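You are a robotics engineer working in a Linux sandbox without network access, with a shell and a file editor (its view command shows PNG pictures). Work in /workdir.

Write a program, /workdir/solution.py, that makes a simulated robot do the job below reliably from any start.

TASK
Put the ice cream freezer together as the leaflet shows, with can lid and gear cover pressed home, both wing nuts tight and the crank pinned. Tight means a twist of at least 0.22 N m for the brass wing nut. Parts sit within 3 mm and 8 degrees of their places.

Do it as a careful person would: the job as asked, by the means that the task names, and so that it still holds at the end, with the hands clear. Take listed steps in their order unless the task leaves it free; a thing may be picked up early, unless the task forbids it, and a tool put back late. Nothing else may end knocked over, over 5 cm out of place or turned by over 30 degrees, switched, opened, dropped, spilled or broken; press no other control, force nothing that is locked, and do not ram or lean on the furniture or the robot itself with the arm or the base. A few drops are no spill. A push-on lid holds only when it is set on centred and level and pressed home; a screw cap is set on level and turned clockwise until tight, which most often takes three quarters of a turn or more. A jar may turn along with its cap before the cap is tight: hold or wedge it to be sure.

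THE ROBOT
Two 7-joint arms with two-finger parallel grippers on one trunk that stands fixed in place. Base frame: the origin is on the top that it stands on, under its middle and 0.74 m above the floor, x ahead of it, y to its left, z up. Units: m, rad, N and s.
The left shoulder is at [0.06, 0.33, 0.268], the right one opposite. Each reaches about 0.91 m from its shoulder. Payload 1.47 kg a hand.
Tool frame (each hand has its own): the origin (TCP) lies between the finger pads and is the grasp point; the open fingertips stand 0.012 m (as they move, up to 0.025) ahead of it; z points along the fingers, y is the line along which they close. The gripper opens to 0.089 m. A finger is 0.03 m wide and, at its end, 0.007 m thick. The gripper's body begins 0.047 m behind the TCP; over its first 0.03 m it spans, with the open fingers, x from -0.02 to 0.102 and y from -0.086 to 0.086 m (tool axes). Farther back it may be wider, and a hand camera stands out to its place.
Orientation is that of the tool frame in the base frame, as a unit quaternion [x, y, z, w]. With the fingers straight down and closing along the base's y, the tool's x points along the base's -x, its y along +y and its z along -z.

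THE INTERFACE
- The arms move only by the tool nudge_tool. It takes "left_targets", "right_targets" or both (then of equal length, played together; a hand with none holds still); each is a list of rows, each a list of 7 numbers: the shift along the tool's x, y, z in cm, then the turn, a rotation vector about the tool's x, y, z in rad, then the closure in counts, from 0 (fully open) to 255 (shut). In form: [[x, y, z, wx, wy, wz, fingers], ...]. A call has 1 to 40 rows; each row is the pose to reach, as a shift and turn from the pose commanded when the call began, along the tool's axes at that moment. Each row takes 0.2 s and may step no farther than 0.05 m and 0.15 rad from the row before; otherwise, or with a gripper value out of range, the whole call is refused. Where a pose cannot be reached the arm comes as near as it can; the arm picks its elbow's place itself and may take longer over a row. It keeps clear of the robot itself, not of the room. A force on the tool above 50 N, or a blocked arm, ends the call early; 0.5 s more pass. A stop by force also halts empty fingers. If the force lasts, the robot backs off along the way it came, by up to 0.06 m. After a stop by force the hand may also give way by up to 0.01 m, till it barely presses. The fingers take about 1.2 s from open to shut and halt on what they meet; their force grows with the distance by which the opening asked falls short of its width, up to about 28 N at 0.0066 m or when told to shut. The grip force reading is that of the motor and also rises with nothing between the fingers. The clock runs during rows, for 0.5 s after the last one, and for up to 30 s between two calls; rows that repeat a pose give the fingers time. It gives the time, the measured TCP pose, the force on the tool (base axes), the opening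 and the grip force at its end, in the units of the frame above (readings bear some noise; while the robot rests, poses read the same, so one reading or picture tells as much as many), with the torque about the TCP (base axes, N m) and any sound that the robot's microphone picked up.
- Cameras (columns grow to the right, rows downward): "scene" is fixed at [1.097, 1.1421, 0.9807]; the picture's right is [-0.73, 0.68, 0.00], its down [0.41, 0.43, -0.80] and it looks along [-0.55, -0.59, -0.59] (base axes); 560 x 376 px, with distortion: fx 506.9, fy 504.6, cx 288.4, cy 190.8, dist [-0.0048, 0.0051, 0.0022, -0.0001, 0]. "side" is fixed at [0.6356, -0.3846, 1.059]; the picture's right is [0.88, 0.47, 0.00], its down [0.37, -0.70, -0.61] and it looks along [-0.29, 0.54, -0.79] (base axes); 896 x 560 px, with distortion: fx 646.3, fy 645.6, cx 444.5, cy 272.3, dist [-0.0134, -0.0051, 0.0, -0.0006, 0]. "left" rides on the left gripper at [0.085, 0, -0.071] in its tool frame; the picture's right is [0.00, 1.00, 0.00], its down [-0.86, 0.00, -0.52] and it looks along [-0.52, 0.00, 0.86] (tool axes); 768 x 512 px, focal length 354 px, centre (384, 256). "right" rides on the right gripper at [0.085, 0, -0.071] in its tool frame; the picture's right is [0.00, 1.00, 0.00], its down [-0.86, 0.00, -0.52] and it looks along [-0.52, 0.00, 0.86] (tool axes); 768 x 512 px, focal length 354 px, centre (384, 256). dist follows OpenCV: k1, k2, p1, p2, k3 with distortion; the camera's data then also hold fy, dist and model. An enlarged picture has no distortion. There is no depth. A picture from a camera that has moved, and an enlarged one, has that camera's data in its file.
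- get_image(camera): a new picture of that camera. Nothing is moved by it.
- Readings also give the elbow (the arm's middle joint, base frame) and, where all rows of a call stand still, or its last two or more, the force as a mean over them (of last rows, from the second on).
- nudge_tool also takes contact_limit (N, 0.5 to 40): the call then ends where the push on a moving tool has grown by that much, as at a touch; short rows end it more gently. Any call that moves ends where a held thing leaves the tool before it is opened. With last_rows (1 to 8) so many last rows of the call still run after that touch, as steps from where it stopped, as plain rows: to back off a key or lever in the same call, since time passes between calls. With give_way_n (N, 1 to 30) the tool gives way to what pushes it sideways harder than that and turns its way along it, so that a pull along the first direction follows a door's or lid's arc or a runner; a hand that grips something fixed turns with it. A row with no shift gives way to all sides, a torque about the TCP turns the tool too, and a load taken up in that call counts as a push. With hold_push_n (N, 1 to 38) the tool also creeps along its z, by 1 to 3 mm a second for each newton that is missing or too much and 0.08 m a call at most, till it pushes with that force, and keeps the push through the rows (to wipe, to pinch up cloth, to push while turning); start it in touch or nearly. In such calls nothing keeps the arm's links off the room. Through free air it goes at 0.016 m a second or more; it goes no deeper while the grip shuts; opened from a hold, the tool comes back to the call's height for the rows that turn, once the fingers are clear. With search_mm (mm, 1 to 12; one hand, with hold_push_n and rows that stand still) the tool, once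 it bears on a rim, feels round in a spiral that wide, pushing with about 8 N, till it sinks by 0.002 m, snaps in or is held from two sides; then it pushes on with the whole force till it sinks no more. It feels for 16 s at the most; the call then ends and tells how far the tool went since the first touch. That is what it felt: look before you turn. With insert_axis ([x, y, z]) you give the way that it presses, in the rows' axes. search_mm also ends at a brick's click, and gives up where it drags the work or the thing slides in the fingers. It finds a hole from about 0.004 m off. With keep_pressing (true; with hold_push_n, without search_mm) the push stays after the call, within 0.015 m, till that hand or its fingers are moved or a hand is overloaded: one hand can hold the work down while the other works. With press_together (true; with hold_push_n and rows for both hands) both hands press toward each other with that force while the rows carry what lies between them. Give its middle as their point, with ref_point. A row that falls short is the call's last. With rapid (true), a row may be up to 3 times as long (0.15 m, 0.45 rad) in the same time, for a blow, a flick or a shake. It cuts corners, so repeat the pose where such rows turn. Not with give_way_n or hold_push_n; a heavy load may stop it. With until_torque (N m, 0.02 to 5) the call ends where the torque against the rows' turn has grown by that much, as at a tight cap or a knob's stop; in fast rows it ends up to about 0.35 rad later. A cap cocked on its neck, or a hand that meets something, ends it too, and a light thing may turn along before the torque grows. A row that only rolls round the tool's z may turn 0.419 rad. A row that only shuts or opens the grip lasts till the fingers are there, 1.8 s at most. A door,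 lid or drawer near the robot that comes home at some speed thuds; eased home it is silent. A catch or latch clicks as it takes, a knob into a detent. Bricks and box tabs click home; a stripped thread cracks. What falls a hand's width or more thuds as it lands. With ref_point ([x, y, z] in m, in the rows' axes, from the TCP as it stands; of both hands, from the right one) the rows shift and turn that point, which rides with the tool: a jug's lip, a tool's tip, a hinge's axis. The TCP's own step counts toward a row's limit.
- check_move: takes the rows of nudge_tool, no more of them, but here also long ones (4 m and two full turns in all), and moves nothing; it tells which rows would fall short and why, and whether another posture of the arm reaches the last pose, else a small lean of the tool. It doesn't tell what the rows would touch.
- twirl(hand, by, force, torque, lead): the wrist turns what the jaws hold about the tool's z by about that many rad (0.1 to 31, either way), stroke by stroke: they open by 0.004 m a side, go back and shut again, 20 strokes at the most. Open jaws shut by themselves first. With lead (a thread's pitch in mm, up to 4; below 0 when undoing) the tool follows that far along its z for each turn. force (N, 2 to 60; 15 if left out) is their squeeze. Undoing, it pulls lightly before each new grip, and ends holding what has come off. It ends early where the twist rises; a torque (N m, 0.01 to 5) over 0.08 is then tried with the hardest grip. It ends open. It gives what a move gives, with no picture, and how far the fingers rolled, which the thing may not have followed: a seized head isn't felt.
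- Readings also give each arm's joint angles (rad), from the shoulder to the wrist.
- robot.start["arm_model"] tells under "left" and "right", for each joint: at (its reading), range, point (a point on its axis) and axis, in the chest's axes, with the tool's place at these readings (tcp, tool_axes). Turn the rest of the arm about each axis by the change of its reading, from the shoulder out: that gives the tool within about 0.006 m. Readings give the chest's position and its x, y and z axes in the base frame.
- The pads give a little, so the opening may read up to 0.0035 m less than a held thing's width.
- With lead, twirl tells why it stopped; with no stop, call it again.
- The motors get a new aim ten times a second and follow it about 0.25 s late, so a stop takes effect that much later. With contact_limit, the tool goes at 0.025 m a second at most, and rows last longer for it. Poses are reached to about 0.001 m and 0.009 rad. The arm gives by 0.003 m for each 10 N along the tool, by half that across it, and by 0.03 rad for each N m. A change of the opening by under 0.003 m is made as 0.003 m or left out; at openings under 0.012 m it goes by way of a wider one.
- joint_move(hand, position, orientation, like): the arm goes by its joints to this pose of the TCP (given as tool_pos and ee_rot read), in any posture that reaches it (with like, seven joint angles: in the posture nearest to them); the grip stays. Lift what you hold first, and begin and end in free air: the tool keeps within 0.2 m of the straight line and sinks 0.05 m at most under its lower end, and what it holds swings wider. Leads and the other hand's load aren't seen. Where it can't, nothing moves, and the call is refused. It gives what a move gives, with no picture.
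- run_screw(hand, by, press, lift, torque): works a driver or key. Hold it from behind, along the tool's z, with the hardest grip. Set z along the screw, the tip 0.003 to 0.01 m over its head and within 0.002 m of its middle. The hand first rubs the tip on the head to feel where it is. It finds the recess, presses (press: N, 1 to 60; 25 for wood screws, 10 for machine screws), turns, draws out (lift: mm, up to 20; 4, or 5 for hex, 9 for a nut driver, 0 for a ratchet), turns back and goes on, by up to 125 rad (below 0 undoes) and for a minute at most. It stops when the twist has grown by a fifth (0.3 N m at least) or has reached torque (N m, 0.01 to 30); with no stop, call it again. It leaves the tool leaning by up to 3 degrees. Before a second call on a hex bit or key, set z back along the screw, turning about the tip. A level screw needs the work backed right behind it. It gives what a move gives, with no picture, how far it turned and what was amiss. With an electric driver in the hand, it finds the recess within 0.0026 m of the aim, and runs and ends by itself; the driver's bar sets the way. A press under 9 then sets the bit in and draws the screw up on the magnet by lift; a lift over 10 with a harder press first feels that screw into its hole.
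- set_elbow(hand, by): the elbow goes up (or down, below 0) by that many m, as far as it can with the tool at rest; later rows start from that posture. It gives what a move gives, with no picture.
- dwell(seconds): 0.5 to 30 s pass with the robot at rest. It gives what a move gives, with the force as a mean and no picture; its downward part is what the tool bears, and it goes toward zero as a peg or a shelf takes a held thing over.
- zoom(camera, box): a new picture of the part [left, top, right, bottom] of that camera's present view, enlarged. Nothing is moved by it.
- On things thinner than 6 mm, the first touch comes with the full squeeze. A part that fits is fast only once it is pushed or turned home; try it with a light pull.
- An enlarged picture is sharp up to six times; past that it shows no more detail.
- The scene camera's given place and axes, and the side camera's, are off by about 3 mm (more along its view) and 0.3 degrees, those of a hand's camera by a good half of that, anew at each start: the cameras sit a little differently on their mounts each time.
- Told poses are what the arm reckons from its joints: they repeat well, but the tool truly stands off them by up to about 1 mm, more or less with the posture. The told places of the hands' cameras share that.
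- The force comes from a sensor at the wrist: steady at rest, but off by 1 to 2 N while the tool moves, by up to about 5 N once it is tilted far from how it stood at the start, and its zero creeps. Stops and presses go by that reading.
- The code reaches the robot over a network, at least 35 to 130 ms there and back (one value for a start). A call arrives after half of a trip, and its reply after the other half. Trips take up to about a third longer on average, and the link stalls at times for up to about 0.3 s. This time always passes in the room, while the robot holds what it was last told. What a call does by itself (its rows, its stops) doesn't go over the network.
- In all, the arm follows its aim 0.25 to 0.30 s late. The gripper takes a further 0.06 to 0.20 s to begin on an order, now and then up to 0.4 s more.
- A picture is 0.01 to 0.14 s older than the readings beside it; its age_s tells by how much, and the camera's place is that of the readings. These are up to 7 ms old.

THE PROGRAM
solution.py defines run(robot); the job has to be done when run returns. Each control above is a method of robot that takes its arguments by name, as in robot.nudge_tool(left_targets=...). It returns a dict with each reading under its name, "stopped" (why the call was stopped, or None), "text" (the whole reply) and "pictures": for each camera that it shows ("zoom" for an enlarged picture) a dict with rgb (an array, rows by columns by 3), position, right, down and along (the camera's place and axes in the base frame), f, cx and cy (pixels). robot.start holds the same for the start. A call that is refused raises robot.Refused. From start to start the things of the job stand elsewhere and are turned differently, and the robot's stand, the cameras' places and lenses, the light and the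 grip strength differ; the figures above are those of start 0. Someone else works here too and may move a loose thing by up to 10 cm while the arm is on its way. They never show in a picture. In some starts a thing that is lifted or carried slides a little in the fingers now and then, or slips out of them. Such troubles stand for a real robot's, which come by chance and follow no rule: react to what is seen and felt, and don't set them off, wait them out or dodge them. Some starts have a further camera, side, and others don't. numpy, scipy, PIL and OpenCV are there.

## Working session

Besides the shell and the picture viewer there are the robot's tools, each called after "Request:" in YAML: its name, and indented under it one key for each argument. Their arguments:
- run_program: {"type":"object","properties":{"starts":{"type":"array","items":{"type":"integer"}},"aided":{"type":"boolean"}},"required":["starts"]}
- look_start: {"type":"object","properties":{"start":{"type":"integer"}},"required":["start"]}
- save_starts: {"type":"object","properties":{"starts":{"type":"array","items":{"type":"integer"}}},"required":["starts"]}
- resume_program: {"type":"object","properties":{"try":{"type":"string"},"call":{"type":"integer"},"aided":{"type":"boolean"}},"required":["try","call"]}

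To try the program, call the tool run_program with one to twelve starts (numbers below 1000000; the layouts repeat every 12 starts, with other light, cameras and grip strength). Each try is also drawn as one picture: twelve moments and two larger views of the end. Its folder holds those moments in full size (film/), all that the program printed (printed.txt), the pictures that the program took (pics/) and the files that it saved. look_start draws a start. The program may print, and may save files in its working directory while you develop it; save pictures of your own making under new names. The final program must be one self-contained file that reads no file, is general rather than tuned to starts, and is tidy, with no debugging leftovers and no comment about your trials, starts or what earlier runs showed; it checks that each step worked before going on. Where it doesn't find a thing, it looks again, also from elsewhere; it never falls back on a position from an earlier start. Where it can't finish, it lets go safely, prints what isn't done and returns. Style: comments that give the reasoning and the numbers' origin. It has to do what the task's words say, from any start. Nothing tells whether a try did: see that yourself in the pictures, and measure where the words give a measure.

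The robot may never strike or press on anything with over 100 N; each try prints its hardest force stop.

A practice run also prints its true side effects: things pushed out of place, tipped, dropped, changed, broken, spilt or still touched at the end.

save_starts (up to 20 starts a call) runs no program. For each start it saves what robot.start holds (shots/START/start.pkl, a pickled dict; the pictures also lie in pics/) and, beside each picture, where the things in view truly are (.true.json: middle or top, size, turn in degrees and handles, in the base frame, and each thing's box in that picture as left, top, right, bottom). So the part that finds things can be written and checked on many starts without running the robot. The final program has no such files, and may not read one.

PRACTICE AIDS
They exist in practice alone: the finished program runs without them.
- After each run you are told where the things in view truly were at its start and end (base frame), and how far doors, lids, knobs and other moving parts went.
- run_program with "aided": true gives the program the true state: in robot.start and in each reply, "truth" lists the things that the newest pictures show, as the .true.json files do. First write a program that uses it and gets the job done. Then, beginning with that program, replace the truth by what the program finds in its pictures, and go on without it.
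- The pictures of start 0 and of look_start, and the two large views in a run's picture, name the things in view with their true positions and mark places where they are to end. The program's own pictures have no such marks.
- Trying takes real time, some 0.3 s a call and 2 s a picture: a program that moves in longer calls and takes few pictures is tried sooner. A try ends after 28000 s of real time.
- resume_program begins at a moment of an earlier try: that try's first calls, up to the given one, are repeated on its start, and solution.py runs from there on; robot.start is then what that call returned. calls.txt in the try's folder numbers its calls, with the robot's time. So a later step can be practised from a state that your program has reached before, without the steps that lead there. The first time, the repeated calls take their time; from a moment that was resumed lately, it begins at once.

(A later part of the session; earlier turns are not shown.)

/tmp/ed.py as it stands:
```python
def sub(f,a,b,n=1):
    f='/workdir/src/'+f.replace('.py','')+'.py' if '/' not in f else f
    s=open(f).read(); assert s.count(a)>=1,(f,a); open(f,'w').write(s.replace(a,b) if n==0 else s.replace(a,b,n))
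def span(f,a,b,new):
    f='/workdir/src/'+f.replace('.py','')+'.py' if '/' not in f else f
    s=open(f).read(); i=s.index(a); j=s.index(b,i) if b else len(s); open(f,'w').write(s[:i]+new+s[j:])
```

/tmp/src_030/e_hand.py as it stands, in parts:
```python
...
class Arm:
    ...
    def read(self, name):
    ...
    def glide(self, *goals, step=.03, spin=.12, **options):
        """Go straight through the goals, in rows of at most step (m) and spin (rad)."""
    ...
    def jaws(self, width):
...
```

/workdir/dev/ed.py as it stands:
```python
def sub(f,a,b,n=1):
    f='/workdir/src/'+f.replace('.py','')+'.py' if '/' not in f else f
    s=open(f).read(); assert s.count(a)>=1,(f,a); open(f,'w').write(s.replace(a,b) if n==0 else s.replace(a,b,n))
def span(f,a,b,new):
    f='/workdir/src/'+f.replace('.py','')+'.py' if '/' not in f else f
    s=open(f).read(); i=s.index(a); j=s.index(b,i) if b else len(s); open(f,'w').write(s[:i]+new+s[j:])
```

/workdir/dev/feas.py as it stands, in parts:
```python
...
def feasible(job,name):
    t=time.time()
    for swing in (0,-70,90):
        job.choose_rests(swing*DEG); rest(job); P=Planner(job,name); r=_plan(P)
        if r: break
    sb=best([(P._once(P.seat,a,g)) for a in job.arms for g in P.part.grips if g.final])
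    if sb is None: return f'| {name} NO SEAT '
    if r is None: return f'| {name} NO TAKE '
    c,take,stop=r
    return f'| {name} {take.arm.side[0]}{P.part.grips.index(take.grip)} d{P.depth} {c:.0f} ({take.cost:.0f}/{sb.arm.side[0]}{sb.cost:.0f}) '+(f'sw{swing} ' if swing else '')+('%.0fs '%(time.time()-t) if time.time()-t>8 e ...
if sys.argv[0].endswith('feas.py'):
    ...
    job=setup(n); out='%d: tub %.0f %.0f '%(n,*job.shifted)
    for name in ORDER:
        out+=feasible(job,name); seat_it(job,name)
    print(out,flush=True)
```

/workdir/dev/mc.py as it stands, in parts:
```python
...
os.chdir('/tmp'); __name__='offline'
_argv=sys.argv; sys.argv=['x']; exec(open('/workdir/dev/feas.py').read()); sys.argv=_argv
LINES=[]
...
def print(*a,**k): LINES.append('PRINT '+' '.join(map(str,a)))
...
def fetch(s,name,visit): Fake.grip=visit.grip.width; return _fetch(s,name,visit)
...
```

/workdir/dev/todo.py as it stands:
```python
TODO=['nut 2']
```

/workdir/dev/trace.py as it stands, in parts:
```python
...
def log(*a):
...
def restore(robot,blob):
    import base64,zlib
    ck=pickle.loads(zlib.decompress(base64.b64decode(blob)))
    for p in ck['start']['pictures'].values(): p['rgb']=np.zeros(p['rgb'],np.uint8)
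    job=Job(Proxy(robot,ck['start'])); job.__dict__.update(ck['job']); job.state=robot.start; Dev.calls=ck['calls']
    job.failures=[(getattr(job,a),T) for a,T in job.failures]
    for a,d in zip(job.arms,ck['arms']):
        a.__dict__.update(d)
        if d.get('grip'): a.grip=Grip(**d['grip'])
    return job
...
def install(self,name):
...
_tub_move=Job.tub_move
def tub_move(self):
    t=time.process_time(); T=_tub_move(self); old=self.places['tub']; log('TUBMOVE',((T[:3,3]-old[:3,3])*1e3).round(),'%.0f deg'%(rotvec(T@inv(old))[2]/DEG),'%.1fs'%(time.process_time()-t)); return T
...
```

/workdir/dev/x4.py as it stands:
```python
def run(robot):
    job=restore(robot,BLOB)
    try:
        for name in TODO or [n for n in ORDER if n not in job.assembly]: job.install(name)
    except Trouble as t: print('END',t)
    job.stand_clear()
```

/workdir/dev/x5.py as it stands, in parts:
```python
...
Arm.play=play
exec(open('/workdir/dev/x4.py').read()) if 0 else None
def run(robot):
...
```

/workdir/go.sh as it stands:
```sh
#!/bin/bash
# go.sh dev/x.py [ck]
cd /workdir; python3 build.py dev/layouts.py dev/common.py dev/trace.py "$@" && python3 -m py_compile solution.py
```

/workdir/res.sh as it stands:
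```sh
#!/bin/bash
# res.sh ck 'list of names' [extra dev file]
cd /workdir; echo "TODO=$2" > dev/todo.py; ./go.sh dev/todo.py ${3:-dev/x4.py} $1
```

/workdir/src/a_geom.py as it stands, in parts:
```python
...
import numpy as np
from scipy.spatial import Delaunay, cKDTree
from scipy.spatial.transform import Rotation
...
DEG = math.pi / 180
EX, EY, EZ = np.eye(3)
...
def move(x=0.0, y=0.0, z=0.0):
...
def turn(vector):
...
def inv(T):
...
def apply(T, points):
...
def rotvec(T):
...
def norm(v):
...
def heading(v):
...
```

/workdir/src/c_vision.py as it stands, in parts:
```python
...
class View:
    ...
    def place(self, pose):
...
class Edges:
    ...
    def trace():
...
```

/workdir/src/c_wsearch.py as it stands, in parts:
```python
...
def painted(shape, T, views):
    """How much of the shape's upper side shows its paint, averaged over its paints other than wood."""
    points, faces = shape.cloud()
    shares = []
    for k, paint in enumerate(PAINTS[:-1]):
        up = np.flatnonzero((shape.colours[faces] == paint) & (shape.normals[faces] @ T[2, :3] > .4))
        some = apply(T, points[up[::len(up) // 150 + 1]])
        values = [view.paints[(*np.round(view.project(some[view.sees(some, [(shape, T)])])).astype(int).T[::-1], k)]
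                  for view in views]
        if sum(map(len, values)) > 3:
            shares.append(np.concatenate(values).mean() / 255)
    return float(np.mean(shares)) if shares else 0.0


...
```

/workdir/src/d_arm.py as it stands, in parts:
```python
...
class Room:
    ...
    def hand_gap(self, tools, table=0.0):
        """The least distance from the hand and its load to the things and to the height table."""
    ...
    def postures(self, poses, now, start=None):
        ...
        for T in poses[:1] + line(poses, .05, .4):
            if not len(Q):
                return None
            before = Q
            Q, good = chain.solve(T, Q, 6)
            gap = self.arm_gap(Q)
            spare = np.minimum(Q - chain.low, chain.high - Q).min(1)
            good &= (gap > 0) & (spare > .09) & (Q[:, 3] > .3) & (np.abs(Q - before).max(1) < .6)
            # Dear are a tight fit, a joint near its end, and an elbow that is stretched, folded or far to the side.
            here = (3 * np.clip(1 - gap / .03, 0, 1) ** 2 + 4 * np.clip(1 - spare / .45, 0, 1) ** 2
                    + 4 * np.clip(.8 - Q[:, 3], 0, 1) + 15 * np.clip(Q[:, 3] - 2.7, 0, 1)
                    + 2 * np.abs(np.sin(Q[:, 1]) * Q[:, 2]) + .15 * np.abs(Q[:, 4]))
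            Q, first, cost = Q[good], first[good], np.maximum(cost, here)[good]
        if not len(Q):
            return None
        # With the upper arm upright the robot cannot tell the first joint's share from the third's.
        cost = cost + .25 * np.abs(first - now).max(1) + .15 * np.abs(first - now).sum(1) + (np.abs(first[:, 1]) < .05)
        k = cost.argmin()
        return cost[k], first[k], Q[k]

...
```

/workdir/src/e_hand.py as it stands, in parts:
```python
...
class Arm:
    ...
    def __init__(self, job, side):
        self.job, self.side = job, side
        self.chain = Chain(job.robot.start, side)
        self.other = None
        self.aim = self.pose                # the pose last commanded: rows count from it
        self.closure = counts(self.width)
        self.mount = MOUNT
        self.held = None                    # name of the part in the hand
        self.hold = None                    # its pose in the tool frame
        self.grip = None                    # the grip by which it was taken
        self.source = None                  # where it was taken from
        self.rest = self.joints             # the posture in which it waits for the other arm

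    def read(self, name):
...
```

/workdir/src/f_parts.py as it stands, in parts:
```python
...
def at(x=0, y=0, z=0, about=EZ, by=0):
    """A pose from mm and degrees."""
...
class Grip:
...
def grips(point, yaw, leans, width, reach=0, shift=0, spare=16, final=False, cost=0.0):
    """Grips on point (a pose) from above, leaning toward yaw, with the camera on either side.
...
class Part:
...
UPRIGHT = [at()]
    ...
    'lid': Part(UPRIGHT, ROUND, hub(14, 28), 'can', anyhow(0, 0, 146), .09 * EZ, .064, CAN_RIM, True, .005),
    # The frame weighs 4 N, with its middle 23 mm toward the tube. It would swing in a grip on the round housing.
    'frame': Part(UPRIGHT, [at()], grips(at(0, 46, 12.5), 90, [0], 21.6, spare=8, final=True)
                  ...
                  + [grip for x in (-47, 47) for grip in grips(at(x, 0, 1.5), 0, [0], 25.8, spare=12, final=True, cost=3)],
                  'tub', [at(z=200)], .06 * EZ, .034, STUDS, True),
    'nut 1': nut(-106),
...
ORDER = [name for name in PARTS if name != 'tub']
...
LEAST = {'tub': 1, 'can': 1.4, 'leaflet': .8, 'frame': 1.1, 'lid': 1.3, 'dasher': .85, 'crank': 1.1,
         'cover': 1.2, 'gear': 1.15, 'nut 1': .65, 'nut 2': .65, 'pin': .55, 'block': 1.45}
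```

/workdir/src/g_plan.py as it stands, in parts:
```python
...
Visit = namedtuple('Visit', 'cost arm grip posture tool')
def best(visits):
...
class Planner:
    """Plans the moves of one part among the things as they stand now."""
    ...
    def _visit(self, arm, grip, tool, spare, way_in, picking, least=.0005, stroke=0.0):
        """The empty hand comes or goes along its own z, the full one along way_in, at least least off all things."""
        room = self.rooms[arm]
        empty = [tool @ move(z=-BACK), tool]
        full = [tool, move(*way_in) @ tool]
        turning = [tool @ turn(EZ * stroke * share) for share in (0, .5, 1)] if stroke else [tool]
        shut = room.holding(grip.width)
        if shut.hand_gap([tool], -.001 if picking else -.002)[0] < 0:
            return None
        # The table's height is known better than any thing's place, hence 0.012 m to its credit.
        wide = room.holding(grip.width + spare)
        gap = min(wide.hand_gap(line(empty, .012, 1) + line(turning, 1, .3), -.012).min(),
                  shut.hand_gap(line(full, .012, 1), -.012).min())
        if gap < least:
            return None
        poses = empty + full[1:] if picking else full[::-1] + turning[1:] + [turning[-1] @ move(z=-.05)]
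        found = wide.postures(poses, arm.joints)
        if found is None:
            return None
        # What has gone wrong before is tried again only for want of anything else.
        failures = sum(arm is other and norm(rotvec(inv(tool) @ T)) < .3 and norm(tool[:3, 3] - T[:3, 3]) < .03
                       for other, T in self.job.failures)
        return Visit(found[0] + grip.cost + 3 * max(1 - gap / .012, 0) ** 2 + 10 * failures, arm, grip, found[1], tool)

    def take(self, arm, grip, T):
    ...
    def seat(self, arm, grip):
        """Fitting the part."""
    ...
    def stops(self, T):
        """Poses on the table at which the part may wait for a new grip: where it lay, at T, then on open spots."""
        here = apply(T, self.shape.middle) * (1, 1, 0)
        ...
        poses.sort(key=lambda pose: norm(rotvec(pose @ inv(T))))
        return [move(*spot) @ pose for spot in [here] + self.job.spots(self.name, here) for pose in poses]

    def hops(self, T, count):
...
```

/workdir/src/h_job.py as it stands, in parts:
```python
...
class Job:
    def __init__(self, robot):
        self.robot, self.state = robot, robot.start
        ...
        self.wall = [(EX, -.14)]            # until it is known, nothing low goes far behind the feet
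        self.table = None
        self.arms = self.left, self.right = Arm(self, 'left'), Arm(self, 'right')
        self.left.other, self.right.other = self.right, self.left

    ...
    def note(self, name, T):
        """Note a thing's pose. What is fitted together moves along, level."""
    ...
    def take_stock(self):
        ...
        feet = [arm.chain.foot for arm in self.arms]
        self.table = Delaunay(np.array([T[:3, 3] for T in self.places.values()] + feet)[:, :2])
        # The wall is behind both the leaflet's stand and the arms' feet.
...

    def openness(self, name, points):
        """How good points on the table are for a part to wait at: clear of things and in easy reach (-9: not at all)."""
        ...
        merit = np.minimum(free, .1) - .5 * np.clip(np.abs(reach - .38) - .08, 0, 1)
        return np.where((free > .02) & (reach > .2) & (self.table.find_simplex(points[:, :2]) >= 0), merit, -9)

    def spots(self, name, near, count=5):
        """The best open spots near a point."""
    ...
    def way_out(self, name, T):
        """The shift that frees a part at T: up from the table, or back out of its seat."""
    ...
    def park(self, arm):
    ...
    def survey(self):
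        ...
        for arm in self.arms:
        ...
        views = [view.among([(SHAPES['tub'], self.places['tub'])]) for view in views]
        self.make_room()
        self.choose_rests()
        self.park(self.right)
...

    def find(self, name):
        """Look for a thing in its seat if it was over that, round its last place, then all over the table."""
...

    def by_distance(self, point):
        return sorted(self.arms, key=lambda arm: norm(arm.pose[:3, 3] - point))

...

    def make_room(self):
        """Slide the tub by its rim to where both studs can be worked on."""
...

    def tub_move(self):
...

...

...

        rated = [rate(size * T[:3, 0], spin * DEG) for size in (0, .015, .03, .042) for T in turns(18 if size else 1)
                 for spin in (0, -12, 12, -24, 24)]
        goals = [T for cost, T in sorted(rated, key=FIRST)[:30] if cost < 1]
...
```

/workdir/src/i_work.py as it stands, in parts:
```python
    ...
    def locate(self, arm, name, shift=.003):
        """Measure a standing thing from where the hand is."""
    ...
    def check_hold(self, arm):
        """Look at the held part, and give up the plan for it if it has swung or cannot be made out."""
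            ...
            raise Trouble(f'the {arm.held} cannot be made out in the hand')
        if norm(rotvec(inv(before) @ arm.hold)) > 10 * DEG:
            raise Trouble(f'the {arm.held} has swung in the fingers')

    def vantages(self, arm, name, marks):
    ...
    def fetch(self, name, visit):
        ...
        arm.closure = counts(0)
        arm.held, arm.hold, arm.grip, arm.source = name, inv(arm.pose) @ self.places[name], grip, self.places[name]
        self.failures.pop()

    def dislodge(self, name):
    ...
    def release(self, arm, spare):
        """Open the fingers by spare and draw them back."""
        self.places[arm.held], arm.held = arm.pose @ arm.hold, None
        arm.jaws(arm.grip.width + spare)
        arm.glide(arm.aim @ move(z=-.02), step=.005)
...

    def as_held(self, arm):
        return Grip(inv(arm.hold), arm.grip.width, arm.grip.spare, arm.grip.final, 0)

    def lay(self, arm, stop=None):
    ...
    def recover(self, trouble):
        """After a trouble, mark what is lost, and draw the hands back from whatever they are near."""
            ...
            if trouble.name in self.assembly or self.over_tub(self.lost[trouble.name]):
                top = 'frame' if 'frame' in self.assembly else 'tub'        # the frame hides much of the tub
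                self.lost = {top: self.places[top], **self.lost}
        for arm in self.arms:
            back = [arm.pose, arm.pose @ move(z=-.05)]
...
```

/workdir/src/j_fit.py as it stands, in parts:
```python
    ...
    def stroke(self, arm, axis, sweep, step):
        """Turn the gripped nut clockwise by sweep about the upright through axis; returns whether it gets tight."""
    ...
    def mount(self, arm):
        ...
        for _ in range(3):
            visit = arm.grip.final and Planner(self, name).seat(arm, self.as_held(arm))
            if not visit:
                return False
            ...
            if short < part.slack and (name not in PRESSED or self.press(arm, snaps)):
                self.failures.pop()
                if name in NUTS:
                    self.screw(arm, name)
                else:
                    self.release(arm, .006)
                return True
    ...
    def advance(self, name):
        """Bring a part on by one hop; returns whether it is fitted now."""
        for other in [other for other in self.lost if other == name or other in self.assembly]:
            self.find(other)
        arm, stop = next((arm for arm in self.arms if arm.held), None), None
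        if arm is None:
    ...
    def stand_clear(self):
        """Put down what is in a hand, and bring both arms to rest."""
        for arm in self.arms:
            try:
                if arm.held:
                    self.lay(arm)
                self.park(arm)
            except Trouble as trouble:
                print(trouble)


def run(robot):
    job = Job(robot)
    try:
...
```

```bash
cd /workdir; cp -r src /tmp/src_036; cp dev/ed.py /tmp/ed.py; cat > /tmp/e1.py <<'EOF'
exec(open('/tmp/ed.py').read())
sub('a_geom','from scipy.spatial import Delaunay, cKDTree','from scipy.spatial import ConvexHull, cKDTree')
# paints
sub('c_wsearch','''averaged over its paints other than wood."""''','''averaged over its paints other than wood; none may lack."""''')
sub('c_wsearch','return float(np.mean(shares)) if shares else 0.0','return float(min(np.mean(shares), 3 * min(shares))) if shares else 0.0')
sub('f_parts',"'pin': .55,","'pin': .45,")
# frame grips
span('f_parts',"    # The frame weighs 4 N","                  'tub', [at(z=200)]","""    # The frame weighs 4 N, with its middle 23 mm toward the tube. It would swing in a grip on the round housing,
    # and does on the tube unless the pads touch that over their whole width, which they do up to a lean of 12 degrees.
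    'frame': Part(UPRIGHT, [at()], grips(at(0, 46, 12.5), 90, [0], 21.6, spare=8, final=True)
                  + grips(at(0, 46, 15), 90, [12], 21.6, spare=8, final=True, cost=4)
                  + [grip for x in (-47, 47) for grip in grips(at(x, 0, 1.5), 0, [0], 25.8, spare=12, final=True, cost=6)],
""")
# swings
sub('e_hand',"""        self.source = None                  # where it was taken from
""","""        self.source = None                  # where it was taken from
        self.swings = 0                     # how often it has swung in the fingers since
""")
sub('i_work',"""        if norm(rotvec(inv(before) @ arm.hold)) > 10 * DEG:
""","""        if norm(rotvec(inv(before) @ arm.hold)) > 10 * DEG:
            arm.swings += 1
""")
sub('i_work',"""self.places[name], grip, self.places[name]
""","""self.places[name], grip, self.places[name]
        arm.swings = 0
""")
sub('i_work',"""    def as_held(self, arm):
        return Grip(inv(arm.hold), arm.grip.width, arm.grip.spare, arm.grip.final, 0)
""","""    def sags(self, arm):
        \"\"\"Whether the hand holds the frame too weakly to keep it level. Other parts come to hang as they are fitted.\"\"\"
        return arm.held == 'frame' and arm.swings > 1

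    def as_held(self, arm):
        \"\"\"The grip as it is now. A frame that sags has to go back to the table, which turns it level again.\"\"\"
        return replace(arm.grip, final=False) if self.sags(arm) else replace(arm.grip, pose=inv(arm.hold), cost=0)
""")
sub('i_work',"""        self.failures.pop()
        self.check_hold(arm)
        tool = goal @ inv(arm.hold)
""","""        self.failures.pop()
        if not self.sags(arm):
            self.check_hold(arm)
        tool = goal @ inv(arm.hold)
""")
sub('j_fit',"""            visit = arm.grip.final and Planner(self, name).seat(arm, self.as_held(arm))
""","""            grip = self.as_held(arm)
            visit = grip.final and Planner(self, name).seat(arm, grip)
""")
# posture cost
sub('d_arm',"""            # Dear are a tight fit, a joint near its end, and an elbow that is stretched, folded or far to the side.
""","""            # Dear are a tight fit, a joint near its end, and an elbow that is stretched, folded, far back or to the side.
""")
sub('d_arm',"""15 * np.clip(Q[:, 3] - 2.7, 0, 1)
""","""15 * np.clip(Q[:, 3] - 2.7, 0, 1) + 8 * np.clip(-1.1 - Q[:, 1], 0, 1)
""")
# table
sub('h_job',"""        self.table = None
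""","""        self.table = None                   # the lines round the area that is known to be table
        self.home = self.stand = None       # where the tub was found, and where it stands for the work
""")
sub('h_job',"Delaunay(np.array([T[:3, 3] for T in self.places.values()] + feet)[:, :2])","ConvexHull(np.array([T[:3, 3] for T in self.places.values()] + feet)[:, :2]).equations")
sub('h_job',"""    def openness(self""","""    def overhang(self, points):
        \"\"\"How far points are beyond the area that is known to be table.\"\"\"
        return (points[:, :2] @ self.table[:, :2].T + self.table[:, 2]).max(1)

    def openness(self""")
sub('h_job',"(self.table.find_simplex(points[:, :2]) >= 0)","(self.overhang(points) < 0)")
sub('g_plan',"""        return [move(*spot) @ pose for spot in [here] + self.job.spots(self.name, here) for pose in poses]
""","""        stops = [move(*spot) @ pose for spot in [here] + self.job.spots(self.name, here) for pose in poses]
        # What falls off the table is gone for good, so those that may be near its edge come last.
        return sorted(stops, key=lambda stop: self.job.overhang(apply(stop, self.shape.corners)).max() > .03)
""")
# tub
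sub('h_job',"""        self.make_room()
""","""        self.home, self.stand = self.places['tub'], self.tub_move()
        self.slide_tub([self.right])
""")
span('h_job',"    def make_room(self):","    def tub_move(self):",'''    def slide_tub(self, arms):
        """Slide the tub by its rim to where it should stand for the work."""
        for _ in range(3):
            now = self.places['tub']
            planner = Planner(self, 'tub')
            both = [[planner.take(arm, grip, T) for T in (now, self.stand)] for arm in arms for grip in planner.part.grips]
            visit = best(a._replace(cost=a.cost + b.cost) for a, b in both if a and b)
            if visit is None or np.allclose(now, self.stand, atol=.005):
                return
            try:
                arm = visit.arm
                if arm.other in arms:
                    self.park(arm.other)
                self.fetch('tub', visit)
                arm.glide(self.stand @ inv(arm.hold), step=.004, spin=.03, contact_limit=25)
                self.release(arm, visit.grip.spare)
                self.locate(arm, self.landmark(), .005)
                return
            except Trouble as trouble:
                self.recover(trouble)
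                self.find_lost(*self.assembly)
                if norm(self.places['tub'][:3, 3] - now[:3, 3]) > .05:      # then it was not the robot's doing
                    self.home, self.stand = self.places['tub'], self.tub_move()

    def mind_tub(self):
        """The light tub creeps under the work; slide it back before it is out of place."""
        off, crept = inv(self.home) @ self.places['tub'], inv(self.stand) @ self.places['tub']
        if (norm(off[:3, 3]) > .046 or norm(rotvec(off)) > 25 * DEG) and norm(crept[:3, 3]) < .05:
            self.slide_tub(self.arms)

''')
sub('h_job',"for size in (0, .015, .03, .042)","for size in (0, .015, .03, .04)")
sub('h_job',"for spin in (0, -12, 12, -24, 24)","for spin in (0, -10, 10, -20, 20)")
sub('h_job',"""    def by_distance(""","""    def find_lost(self, *names):
        for name in [name for name in self.lost if name in names]:
            self.find(name)

    def landmark(self):
        \"\"\"The thing that best tells where the freezer stands: the frame hides much of the tub.\"\"\"
        return 'frame' if 'frame' in self.assembly else 'tub'

    def by_distance(""")
sub('i_work',"""                top = 'frame' if 'frame' in self.assembly else 'tub'        # the frame hides much of the tub
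                self.lost = {top: self.places[top], **self.lost}
""","""                self.lost = {self.landmark(): self.places[self.landmark()], **self.lost}
""")
sub('i_work',"""        self.places[arm.held], arm.held = arm.pose @ arm.hold, None
        arm.jaws(arm.grip.width + spare)""","""        self.note(arm.held, arm.pose @ arm.hold)
        arm.held = None
        arm.jaws(arm.grip.width + spare)""")
sub('j_fit',"""        for other in [other for other in self.lost if other == name or other in self.assembly]:
            self.find(other)
""","""        self.find_lost(name, *self.assembly)
""")
sub('j_fit',"""            job.install(name)
""","""            job.install(name)
            job.mind_tub()
""")
span('i_work',"        for arm in self.arms:\n            back = [",None,"""        for arm in self.arms:
            back = [arm.pose, arm.pose @ move(z=-.05)]
            room = arm.room()
            try:
                if arm.held and room.hand_gap(back[:1])[0] < .008:
                    arm.glide(move(*self.way_out(arm.held, arm.pose @ arm.hold)) @ arm.pose, step=.004, contact_limit=15)
                elif not arm.held and room.hand_gap(back[:1])[0] < .04 and room.hand_gap(back[1:])[0] > 0:
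                    arm.glide(back[1], step=.01, contact_limit=15)
            except Lost as loss:
                self.recover(loss)
""")
EOF
python3 /tmp/e1.py && ./go.sh && python3 dev/lint.py | head -30; rm -f /tmp/mc_*.pkl; cat dev/x4.py; (timeout 570 python3 dev/feas.py 0 1 2 3 4 5 > /tmp/fa.txt 2>&1 &  timeout 570 python3 dev/feas.py 6 7 8 9 10 11 > /tmp/fb.txt 2>&1; wait); cat /tmp/fa.txt /tmp/fb.txt
```

```text
undefined {}
unknown attrs {'arm': 1831, 'posture': 2287, '__dict__': 2474}
unused names ['aid', 'peek', '_detect', '_', 'unpack', 'os', 'restore', 'json']
unused attrs ['aid', 'restore', 'peek', 'unpack', '_detect']
long lines [238, 509, 537, 609, 1296, 1301, 1302, 1414, 1694, 1894, 1998, 2289, 2390, 2404, 2413, 2419, 2420, 2422, 2437, 2449, 2451, 2452, 2453, 2465, 2467, 2468, 2474, 2475, 2492, 2493, 2508, 2514, 2527, 2534] lines 2535
def run(robot):
    job=restore(robot,BLOB)
    try:
        for name in TODO or [n for n in ORDER if n not in job.assembly]: job.install(name)
    except Trouble as t: print('END',t)
    job.stand_clear()
WALL [1. 0. 0.] -0.163 [-66. 660. 132.]
WALL [1. 0. 0.] -0.163 [-66. 660. 132.]
0: tub 40 20 | can l0 d1 9 (7/r1) | dasher l2 d1 3 (2/l1) | lid r0 d1 4 (2/r1) | frame l0 d2 13 (9/l3) | nut 1 r20 d2 12 (2/r5) | nut 2 l3 d2 11 (3/l3) | gear l0 d1 4 (1/r2) | cover l0 d1 3 (1/r1) | crank l11 d2 12 (2/l2) | pin l3 d1 5 (2/r3) 
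WALL [1. 0. 0.] -0.232 [-121.  594.  133.]
WALL [1. 0. 0.] -0.232 [-121.  594.  133.]
1: tub 40 20 | can r1 d1 4 (1/l2) | dasher l2 d1 3 (2/l1) | lid r3 d2 9 (3/r2) 21s | frame l0 d2 12 (9/l2) | nut 1 l16 d3 13 (1/r6) 98s | nut 2 l3 d2 9 (1/l3) | gear l0 d1 4 (2/l2) | cover l0 d1 2 (1/l1) | crank l26 d3 16 (2/l3) 10s | pin l1 d1 5 (2/l3) 
WALL [1.   0.02 0.  ] -0.192 [-41. 667. 132.]
WALL [1.   0.02 0.  ] -0.192 [-41. 667. 132.]
2: tub 40 0 | can r1 d1 2 (1/r1) | dasher l2 d1 3 (2/l1) | lid l0 d1 4 (3/r1) | frame l1 d1 10 (9/l1) | nut 1 r4 d3 15 (2/r4) 42s | nut 2 r3 d2 9 (1/l3) | gear l0 d1 3 (1/r2) | cover l0 d1 2 (1/r1) | crank l13 d2 12 (3/l2) | pin l1 d1 5 (2/r3) 
WALL [ 1.   -0.07 -0.  ] -0.225 [-60. 633. 132.]
WALL [ 1.   -0.07 -0.  ] -0.225 [-60. 633. 132.]
3: tub 40 10 | can r1 d1 2 (1/r1) | dasher l2 d1 3 (2/l1) | lid l0 d1 3 (1/r1) | frame l0 d1 10 (9/r1) | nut 1 r3 d2 10 (1/r3) | nut 2 l16 d3 17 (1/l3) 47s | gear l0 d1 9 (6/r2) | cover l0 d1 2 (1/r1) | crank l11 d2 11 (1/l2) | pin l1 d1 5 (2/r3) 
WALL [ 1.   -0.05 -0.  ] -0.22 [-80. 623. 132.]
WALL [ 1.   -0.05 -0.  ] -0.22 [-80. 623. 132.]
4: tub 40 10 | can r1 d1 2 (1/r1) | dasher l2 d1 3 (2/l1) | lid l0 d1 3 (1/r1) | frame l6 d3 19 (12/r1) | nut 1 l19 d2 12 (1/r4) | nut 2 l3 d2 11 (3/r3) | gear l0 d2 11 (9/r2) 9s | cover l0 d1 2 (1/r1) | crank l13 d2 12 (1/l2) | pin l1 d1 5 (2/r3) 
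WALL [ 1.   -0.03 -0.  ] -0.213 [-88. 607. 133.]
WALL [ 1.   -0.03 -0.  ] -0.213 [-88. 607. 133.]
5: tub 40 10 | can r1 d1 2 (1/r1) | dasher l2 d1 3 (2/l1) | lid l0 d1 3 (1/r1) | frame l1 d1 11 (9/r1) | nut 1 l16 d3 18 (1/r3) 36s | nut 2 l3 d2 11 (1/l3) | gear l0 d1 6 (4/r2) | cover l0 d1 3 (2/r1) | crank l13 d2 11 (1/l2) | pin l1 d1 5 (2/r3) 
WALL [ 0.64 -0.77 -0.  ] -0.321 [322. 540. 132.]
WALL [ 0.64 -0.77 -0.  ] -0.321 [322. 540. 132.]
6: tub 0 0 | can r1 d1 2 (1/l0) | dasher l7 d2 6 (1/l1) 11s | lid l0 d1 5 (4/l1) | frame l0 d1 2 (1/r1) | nut 1 r16 d3 14 (1/r3) 89s | nut 2 l3 d2 9 (1/r2) | gear l0 d1 3 (1/l2) | cover l0 d1 1 (1/l1) | crank l11 d2 9 (1/l2) | pin l0 d1 4 (1/r2) 
WALL [1. 0. 0.] -0.132 [-11. 695. 132.]
WALL [1. 0. 0.] -0.132 [-11. 695. 132.]
7: tub 30 10 | can r1 d1 2 (1/r1) | dasher r2 d1 3 (2/l1) | lid l0 d1 4 (1/r1) | frame l1 d2 13 (10/r1) | nut 1 l19 d2 13 (1/r4) | nut 2 l19 d2 12 (1/r3) 12s | gear l0 d1 5 (2/r2) | cover l0 d1 3 (1/r1) | crank l13 d2 11 (2/l2) | pin l3 d1 5 (2/r3) 
WALL [ 1.   -0.05 -0.  ] -0.252 [-69. 620. 133.]
WALL [ 1.   -0.05 -0.  ] -0.252 [-69. 620. 133.]
8: tub 30 10 | can r1 d1 2 (1/r1) | dasher r2 d1 3 (2/l1) | lid l0 d1 6 (3/r1) | frame l0 d2 16 (14/r1) | nut 1 l19 d2 12 (1/r4) 10s | nut 2 r3 d2 8 (1/r3) | gear l0 d1 4 (1/r2) | cover l0 d1 2 (1/r1) | crank l13 d2 11 (1/l2) | pin l1 d1 5 (2/r3) 
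WALL [ 0.74 -0.67 -0.  ] -0.277 [363. 657. 132.]
WALL [ 0.74 -0.67 -0.  ] -0.277 [363. 657. 132.]
9: tub 0 0 | can r1 d1 2 (1/l0) | dasher r6 d2 5 (1/l1) | lid r0 d1 3 (2/l1) | frame l0 d1 1 (1/l1) | nut 1 l16 d3 11 (1/r4) 64s | nut 2 r3 d2 7 (1/l3) | gear l2 d2 7 (1/l2) | cover l0 d1 1 (1/l1) | crank l13 d2 14 (1/l2) | pin l0 d1 3 (1/l2) 
WALL [1. 0. 0.] -0.211 [-100.  588.  133.]
WALL [1. 0. 0.] -0.211 [-100.  588.  133.]
10: tub 40 0 | can r1 d1 2 (1/r1) | dasher l3 d1 4 (2/l1) | lid l0 d1 5 (4/r1) | frame l1 d1 10 (9/r1) | nut 1 l19 d3 17 (1/r4) 35s | nut 2 l8 d2 11 (2/r3) | gear l0 d1 5 (2/r2) | cover l0 d2 14 (13/r1) 9s | crank l13 d2 12 (1/l2) | pin l0 d1 4 (1/r3) 
WALL [ 1.   -0.07 -0.  ] -0.235 [-75. 661. 132.]
WALL [ 1.   -0.07 -0.  ] -0.235 [-75. 661. 132.]
11: tub 40 10 | can r1 d1 2 (1/l1) | dasher l2 d1 3 (2/l1) | lid l0 d1 2 (1/r1) | frame l1 d1 10 (9/l1) | nut 1 r21 d3 20 (5/r3) 85s | nut 2 l16 d3 13 (1/l3) 33s | gear l0 d1 8 (6/r2) | cover l0 d1 2 (1/r1) | crank l13 d2 12 (1/l2) | pin l0 d1 4 (1/r3) 
```

```bash
cd /workdir; cat > /tmp/e1.py <<'EOF'
exec(open('/tmp/ed.py').read())
sub('d_arm',"stretched, folded, far back or to the side.","stretched, folded or far to the side.")
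sub('d_arm'," + 8 * np.clip(-1.1 - Q[:, 1], 0, 1)\n","\n")
sub('g_plan',"""        return Visit(found[0] + grip.cost + 3 * max(1 - gap / .012, 0) ** 2 + 10 * failures, arm, grip, found[1], tool)
""","""        # An upper arm that leans far back swings the shoulder to and fro beside the tub with every stroke.
        swaying = max(-1.1 - found[2][1], 0) if stroke else 0
        cost = found[0] + grip.cost + 3 * max(1 - gap / .012, 0) ** 2 + 10 * (failures + swaying)
        return Visit(cost, arm, grip, found[1], tool)
""")
sub('/workdir/dev/feas.py',"d{P.depth} {c:.0f}","d{P.depth}{\"\" if stop is None else \"+\"} {c:.0f}")
sub('/workdir/dev/feas.py',"for name in ORDER:\n        out+=feasible(job,name); seat_it","for name in ORDER:\n        out+=feasible(job,name) if name[:3] in os.environ.get('ONLY',name) else ''; seat_it")
EOF
python3 /tmp/e1.py && ./go.sh; export ONLY="fra cov gea das"; (timeout 570 python3 dev/feas.py 0 1 2 3 4 5 > /tmp/fa.txt 2>&1 &  timeout 570 python3 dev/feas.py 6 7 8 9 10 11 > /tmp/fb.txt 2>&1; wait); cat /tmp/fa.txt /tmp/fb.txt | grep -v WALL
```

```text
0: tub 40 20 | dasher l2 d1 3 (2/l1) | frame l0 d2 12 (9/l2) | gear l0 d1 4 (1/r2) | cover l0 d1 3 (1/r1) 
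1: tub 40 20 | dasher l2 d1 3 (2/l1) | frame l0 d2 12 (9/l2) | gear l0 d1 4 (2/l2) | cover l0 d1 2 (1/l1) 
2: tub 40 0 | dasher l2 d1 3 (2/l1) | frame l1 d1 10 (9/l1) | gear l0 d1 3 (1/r2) | cover l0 d1 2 (1/r1) 
3: tub 40 10 | dasher l2 d1 3 (2/l1) | frame l0 d1 10 (9/r1) | gear l0 d1 9 (6/r2) | cover l0 d1 2 (1/r1) 
4: tub 40 10 | dasher l2 d1 3 (2/l1) | frame l6 d3 19 (12/r1) | gear l0 d2 11 (9/r2) 8s | cover l0 d1 2 (1/r1) 
5: tub 40 10 | dasher l2 d1 3 (2/l1) | frame l1 d1 11 (9/r1) | gear l0 d1 6 (4/r2) | cover l0 d1 3 (2/r1) 
6: tub 0 0 | dasher l7 d2+ 6 (1/l1) 10s | frame l0 d1 2 (1/r1) | gear l0 d1 3 (1/l2) | cover l0 d1 1 (1/l1) 
7: tub 30 10 | dasher r2 d1 3 (2/l1) | frame l1 d2 12 (10/r1) | gear l0 d1 5 (2/r2) | cover l0 d1 3 (1/r1) 
8: tub 30 10 | dasher r2 d1 3 (2/l1) | frame l0 d2 16 (14/r1) | gear l0 d1 4 (1/r2) | cover l0 d1 2 (1/r1) 
9: tub 0 0 | dasher r6 d2+ 5 (1/l1) | frame l0 d1 1 (1/l1) | gear l2 d2+ 7 (1/l2) | cover l0 d1 1 (1/l1) 
10: tub 40 0 | dasher l3 d1 4 (2/l1) | frame l1 d1 10 (9/r1) | gear l0 d1 5 (2/r2) | cover l0 d2 14 (13/r1) 8s 
11: tub 40 10 | dasher l2 d1 3 (2/l1) | frame l1 d1 10 (9/l1) | gear l0 d1 8 (6/r2) | cover l0 d1 2 (1/r1) 
```

```bash
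cd /workdir; cat > /tmp/e1.py <<'EOF'
exec(open('/tmp/ed.py').read())
sub('f_parts',"spare=8, final=True, cost=4)","spare=8, final=True, cost=2.5)")
sub('f_parts',"spare=12, final=True, cost=6)","spare=12, final=True, cost=5)")
EOF
python3 /tmp/e1.py; cat > dev/x6.py <<'EOF'
def run(robot):
    job=restore(robot,BLOB)
    T=job.places['tub']
    job.home=move(-.035,.012,0)@T@turn(EZ*-29.5*DEG); job.stand=move(.003,.002,0)@T@turn(EZ*-10*DEG)
    try:
        job.mind_tub(); log('TUB',job.places['tub'][:3,3],heading(job.places['tub'][:3,0])/DEG)
        for name in TODO or [n for n in ORDER if n not in job.assembly]: job.install(name); job.mind_tub()
    except Trouble as t: print('END',t)
    job.stand_clear()
EOF
./res.sh runs/036_start61/ck_0583_gear.pkl "['gear']" dev/x6.py
```

```text
resume at call 583
```

Request:
resume_program:
  try: "036_start61"
  call: 583

```text
start 61: the program crashed; ended at 1070 s after 15 calls; force stops 0; side effects: none; picture: runs/037_start61/film.png
truly, at the start (base frame, m): ice cream tub middle [0.251, 0.315, 0.11], turned 90.0 degrees; cream can middle [0.201, 0.135, 0.078], turned 95.0 degrees; ice cream dasher middle [0.348, 0.043, 0.032], turned -110.0 degrees; gear frame middle [0.215, 0.513, 0.016], turned 90.0 degrees; bevel gear middle [0.09, 0.683, 0.013], turned 26.0 degrees; freezer crank middle [0.383, 0.546, 0.013], turned 100.0 degrees; crank pin middle [0.175, 0.675, 0.02], turned -75.0 degrees; cream can lid middle [0.038, 0.156, 0.014], turned 78.0 degrees; brass wing nut middle [0.411, 0.23, 0.009], turned -115.0 degrees; brass wing nut middle [0.414, 0.444, 0.009], turned -165.0 degrees; gear cover middle [0.401, 0.724, 0.018], turned 91.0 degrees; leaflet middle [-0.121, 0.594, 0.133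], turned 86.0 degrees; pin block middle [0.332, 0.62, 0.014], turned 90.0 degrees
truly, at the end (base frame, m): ice cream tub middle [0.287, 0.295, 0.11], turned 111.0 degrees; cream can middle [0.288, 0.294, 0.102], turned 146.0 degrees; ice cream dasher middle [0.288, 0.294, 0.131], turned 66.0 degrees; gear frame middle [0.269, 0.344, 0.216], turned 111.0 degrees; bevel gear middle [0.09, 0.683, 0.013], turned 26.0 degrees; freezer crank middle [0.383, 0.546, 0.013], turned 100.0 degrees; crank pin middle [0.175, 0.675, 0.02], turned -75.0 degrees; cream can lid middle [0.288, 0.294, 0.184], turned 103.0 degrees; brass wing nut middle [0.188, 0.257, 0.222], turned 3.0 degrees; brass wing nut middle [0.386, 0.332, 0.222], turned -147.0 degrees; gear cover middle [0.401, 0.724, 0.018], turned 91.0 degrees
Traceback (most recent call last):
  File "solution.py", line 2550, in run
    for name in TODO or [n for n in ORDER if n not in job.assembly]: job.install(name); job.mind_tub()
                                                                     ~~~~~~~~~~~^^^^^^
  File "solution.py", line 2510, in install
    log('#### INSTALL',name); _install(self,name); b=PARTS[name].base
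                              ~~~~~~~~^^^^^^^^^^^
  File "solution.py", line 2361, in install
    if self.advance(name):
       ~~~~~~~~~~~~^^^^^^
  File "solution.py", line 2526, in advance
    return _advance(self,name)
  File "solution.py", line 2341, in advance
    take, stop = self.plan(name)
                 ~~~~~~~~~^^^^^^
  File "solution.py", line 2322, in plan
    way = Planner(self, name).plan()
  File "solution.py", line 2515, in plan
    t=time.process_time(); r=_plan(self)
                             ~~~~~^^^^^^
  File "solution.py", line 1452, in plan
    self.waiting = self.stops(T)
                   ~~~~~~~~~~^^^
  File "solution.py", line 1419, in stops
    stops = [move(*spot) @ pose for spot in [here] + self.job.spots(self.name, here) for pose in poses]
                                                     ~~~~~~~~~~~~~~^^^^^^^^^^^^^^^^^
  File "solution.py", line 1592, in spots
    merit = self.openness(name, grid) - .12 * norm(grid - near)
            ~~~~~~~~~~~~~^^^^^^^^^^^^
  File "solution.py", line 1587, in openness
    return np.where((free > .02) & (reach > .2) & (self.overhang(points) < 0), merit, -9)
                                                   ~~~~~~~~~~~~~^^^^^^^^
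  File "solution.py", line 1578, in overhang
    return (points[:, :2] @ self.table[:, :2].T + self.table[:, 2]).max(1)
                            ~~~~~~~~~~^^^^^^^
TypeError: 'Delaunay' object is not subscriptable
```

```bash
cd /workdir; cat runs/037_start61/log.txt | cut -c1-170 | head -30; python3 - <<'EOF'
exec(open('/workdir/dev/ed.py').read())
sub('/workdir/dev/trace.py',"    job.failures=[(getattr(job,a),T)","    if hasattr(job.table,'points'): job.table=ConvexHull(job.table.points).equations\n    if job.home is None: job.home=job.stand=job.places['tub']\n    job.failures=[(getattr(job,a),T)")
sub('/workdir/dev/x4.py',"job.install(name)","job.install(name); job.mind_tub()")
EOF
./go.sh; grep -n "make_room" src/*.py dev/*.py | cut -c1-120; df -h /workdir | tail -1; du -sh runs
```

```text
584 t=1053.2 jaws l [376.8 345.6 308.8] F [ 0.6 -0.6 -0.3] M [0.11 0.08 0.  ] w=34.0  
585 t=1055.1 travel l [332.1 210.6 264.8] F [-0.1 -0.2  0. ] M [ 0.04 -0.01  0.  ] w=34.0  
  fit#1 locate tub n=1 q=[0.75] d= [-0.36  0.98 -0.13] r= [-0.16 -0.18  0.31]
588 t=1057.5 close_in l [330.8 214.4 230.6] F [ 0.3 -0.4  0.2] M [0.06 0.04 0.01] w=34.0  
  fit#2 locate tub n=1 q=[0.76] d= [-0.17  0.16  0.23] r= [-0.    0.17 -0.28]
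591 t=1061.3 close_in l [328.9 216.3 195.3] F [ 0.  -0.4 -0.2] M [0.07 0.   0.  ] w=34.0 {'contact_limit': 6} 
592 t=1062.8 jaws l [328.7 216.7 195.3] F [-0.9  1.3  0. ] M [ 0.12 -0.01  0.09] w=10.8  
593 t=1064.6 slide_tub l [318.3 211.7 195.2] F [-0.3  2.1  0.1] M [0.   0.07 0.48] w=10.8 {'contact_limit': 25} 
594 t=1065.9 jaws l [318.3 211.7 195.1] F [ 0.  -0.5 -0.2] M [0.09 0.01 0.01] w=34.4  
595 t=1067.3 release l [318.8 209.4 214.9] F [ 0.3 -0.2 -0.4] M [ 0.04  0.04 -0.01] w=34.4  
596 t=1068.3 release l [319.  206.6 264.4] F [ 0.1 -0.3 -0.3] M [0.06 0.01 0.01] w=34.4  
  fit#3 locate frame n=1 q=[0.77] d= [ 0.1   1.97 -0.45] r= [-0.08 -0.05 -0.05]
TUB [0.287 0.296 0.   ] 20.53
#### INSTALL gear
/dev/vda        252G   12G   70G  15% /
9.8G	runs
```

Request:
look_start:
  start: 0

```text
time_s: 0.0
left_tool_pos: [0.3636, 0.4788, 0.4034]
left_ee_rot: [-0.002, 1.0, 0.0, -0.001]
left_wrist_force: [0.0, 0.0, 0.0]
left_ft_torque: [0.0, 0.0, 0.0]
left_width: 0.0888
left_grasp_force: 0.0
left_joint angles: [-0.321, -0.436, -0.096, 1.955, -0.042, 1.623, 2.733]
left_elbow: [-0.014, 0.311, 0.556]
right_tool_pos: [0.5496, -0.3299, 0.3573]
right_ee_rot: [0.0, 1.0, 0.001, 0.0]
right_wrist_force: [0.0, 0.0, 0.0]
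right_ft_torque: [0.0, 0.0, 0.0]
right_width: 0.0888
right_grasp_force: 0.1
right_joint angles: [-1.838, -0.454, 1.504, 1.599, 0.454, 1.574, 2.803]
right_elbow: [0.1441, -0.223, 0.533]
chest position: [-0.0002, -0.0, 0.2679]
chest axes: [[1.0, 0.0, 0.0], [0.0, 1.0, 0.0], [0.0, 0.0, 1.0]]
pictures: runs/038_start0/pics/000_scene.png, runs/038_start0/pics/000_right.png, runs/038_start0/pics/000_left.png, runs/038_start0/pics/000_side.png
```

View /workdir/runs/038_start0/pics/000_side.png

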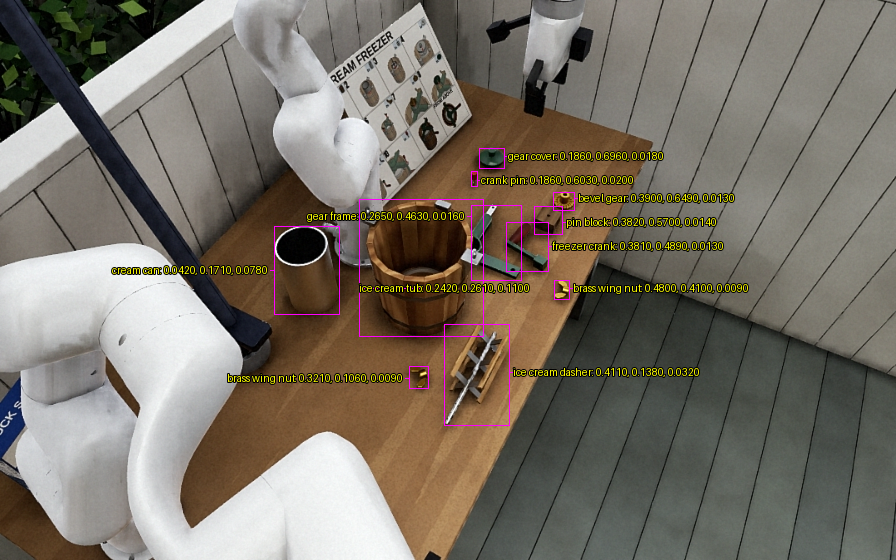

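```bash
cd /workdir && ls runs | tail -5 && wc -l src/*.py solution.py && ls runs/038_start0/pics
```

```text
036_start65
036_start66
036_start69
037_start61
038_start0
   200 src/a_geom.py
    52 src/b_shapes.py
   209 src/c_vision.py
   184 src/c_wsearch.py
   298 src/d_arm.py
   186 src/e_hand.py
   192 src/f_parts.py
   190 src/g_plan.py
   380 src/h_job.py
   247 src/i_work.py
   252 src/j_fit.py
  2540 solution.py
  4930 total
000_left.json
000_left.png
000_right.json
000_right.png
000_scene.json
000_scene.png
000_side.json
000_side.png
```

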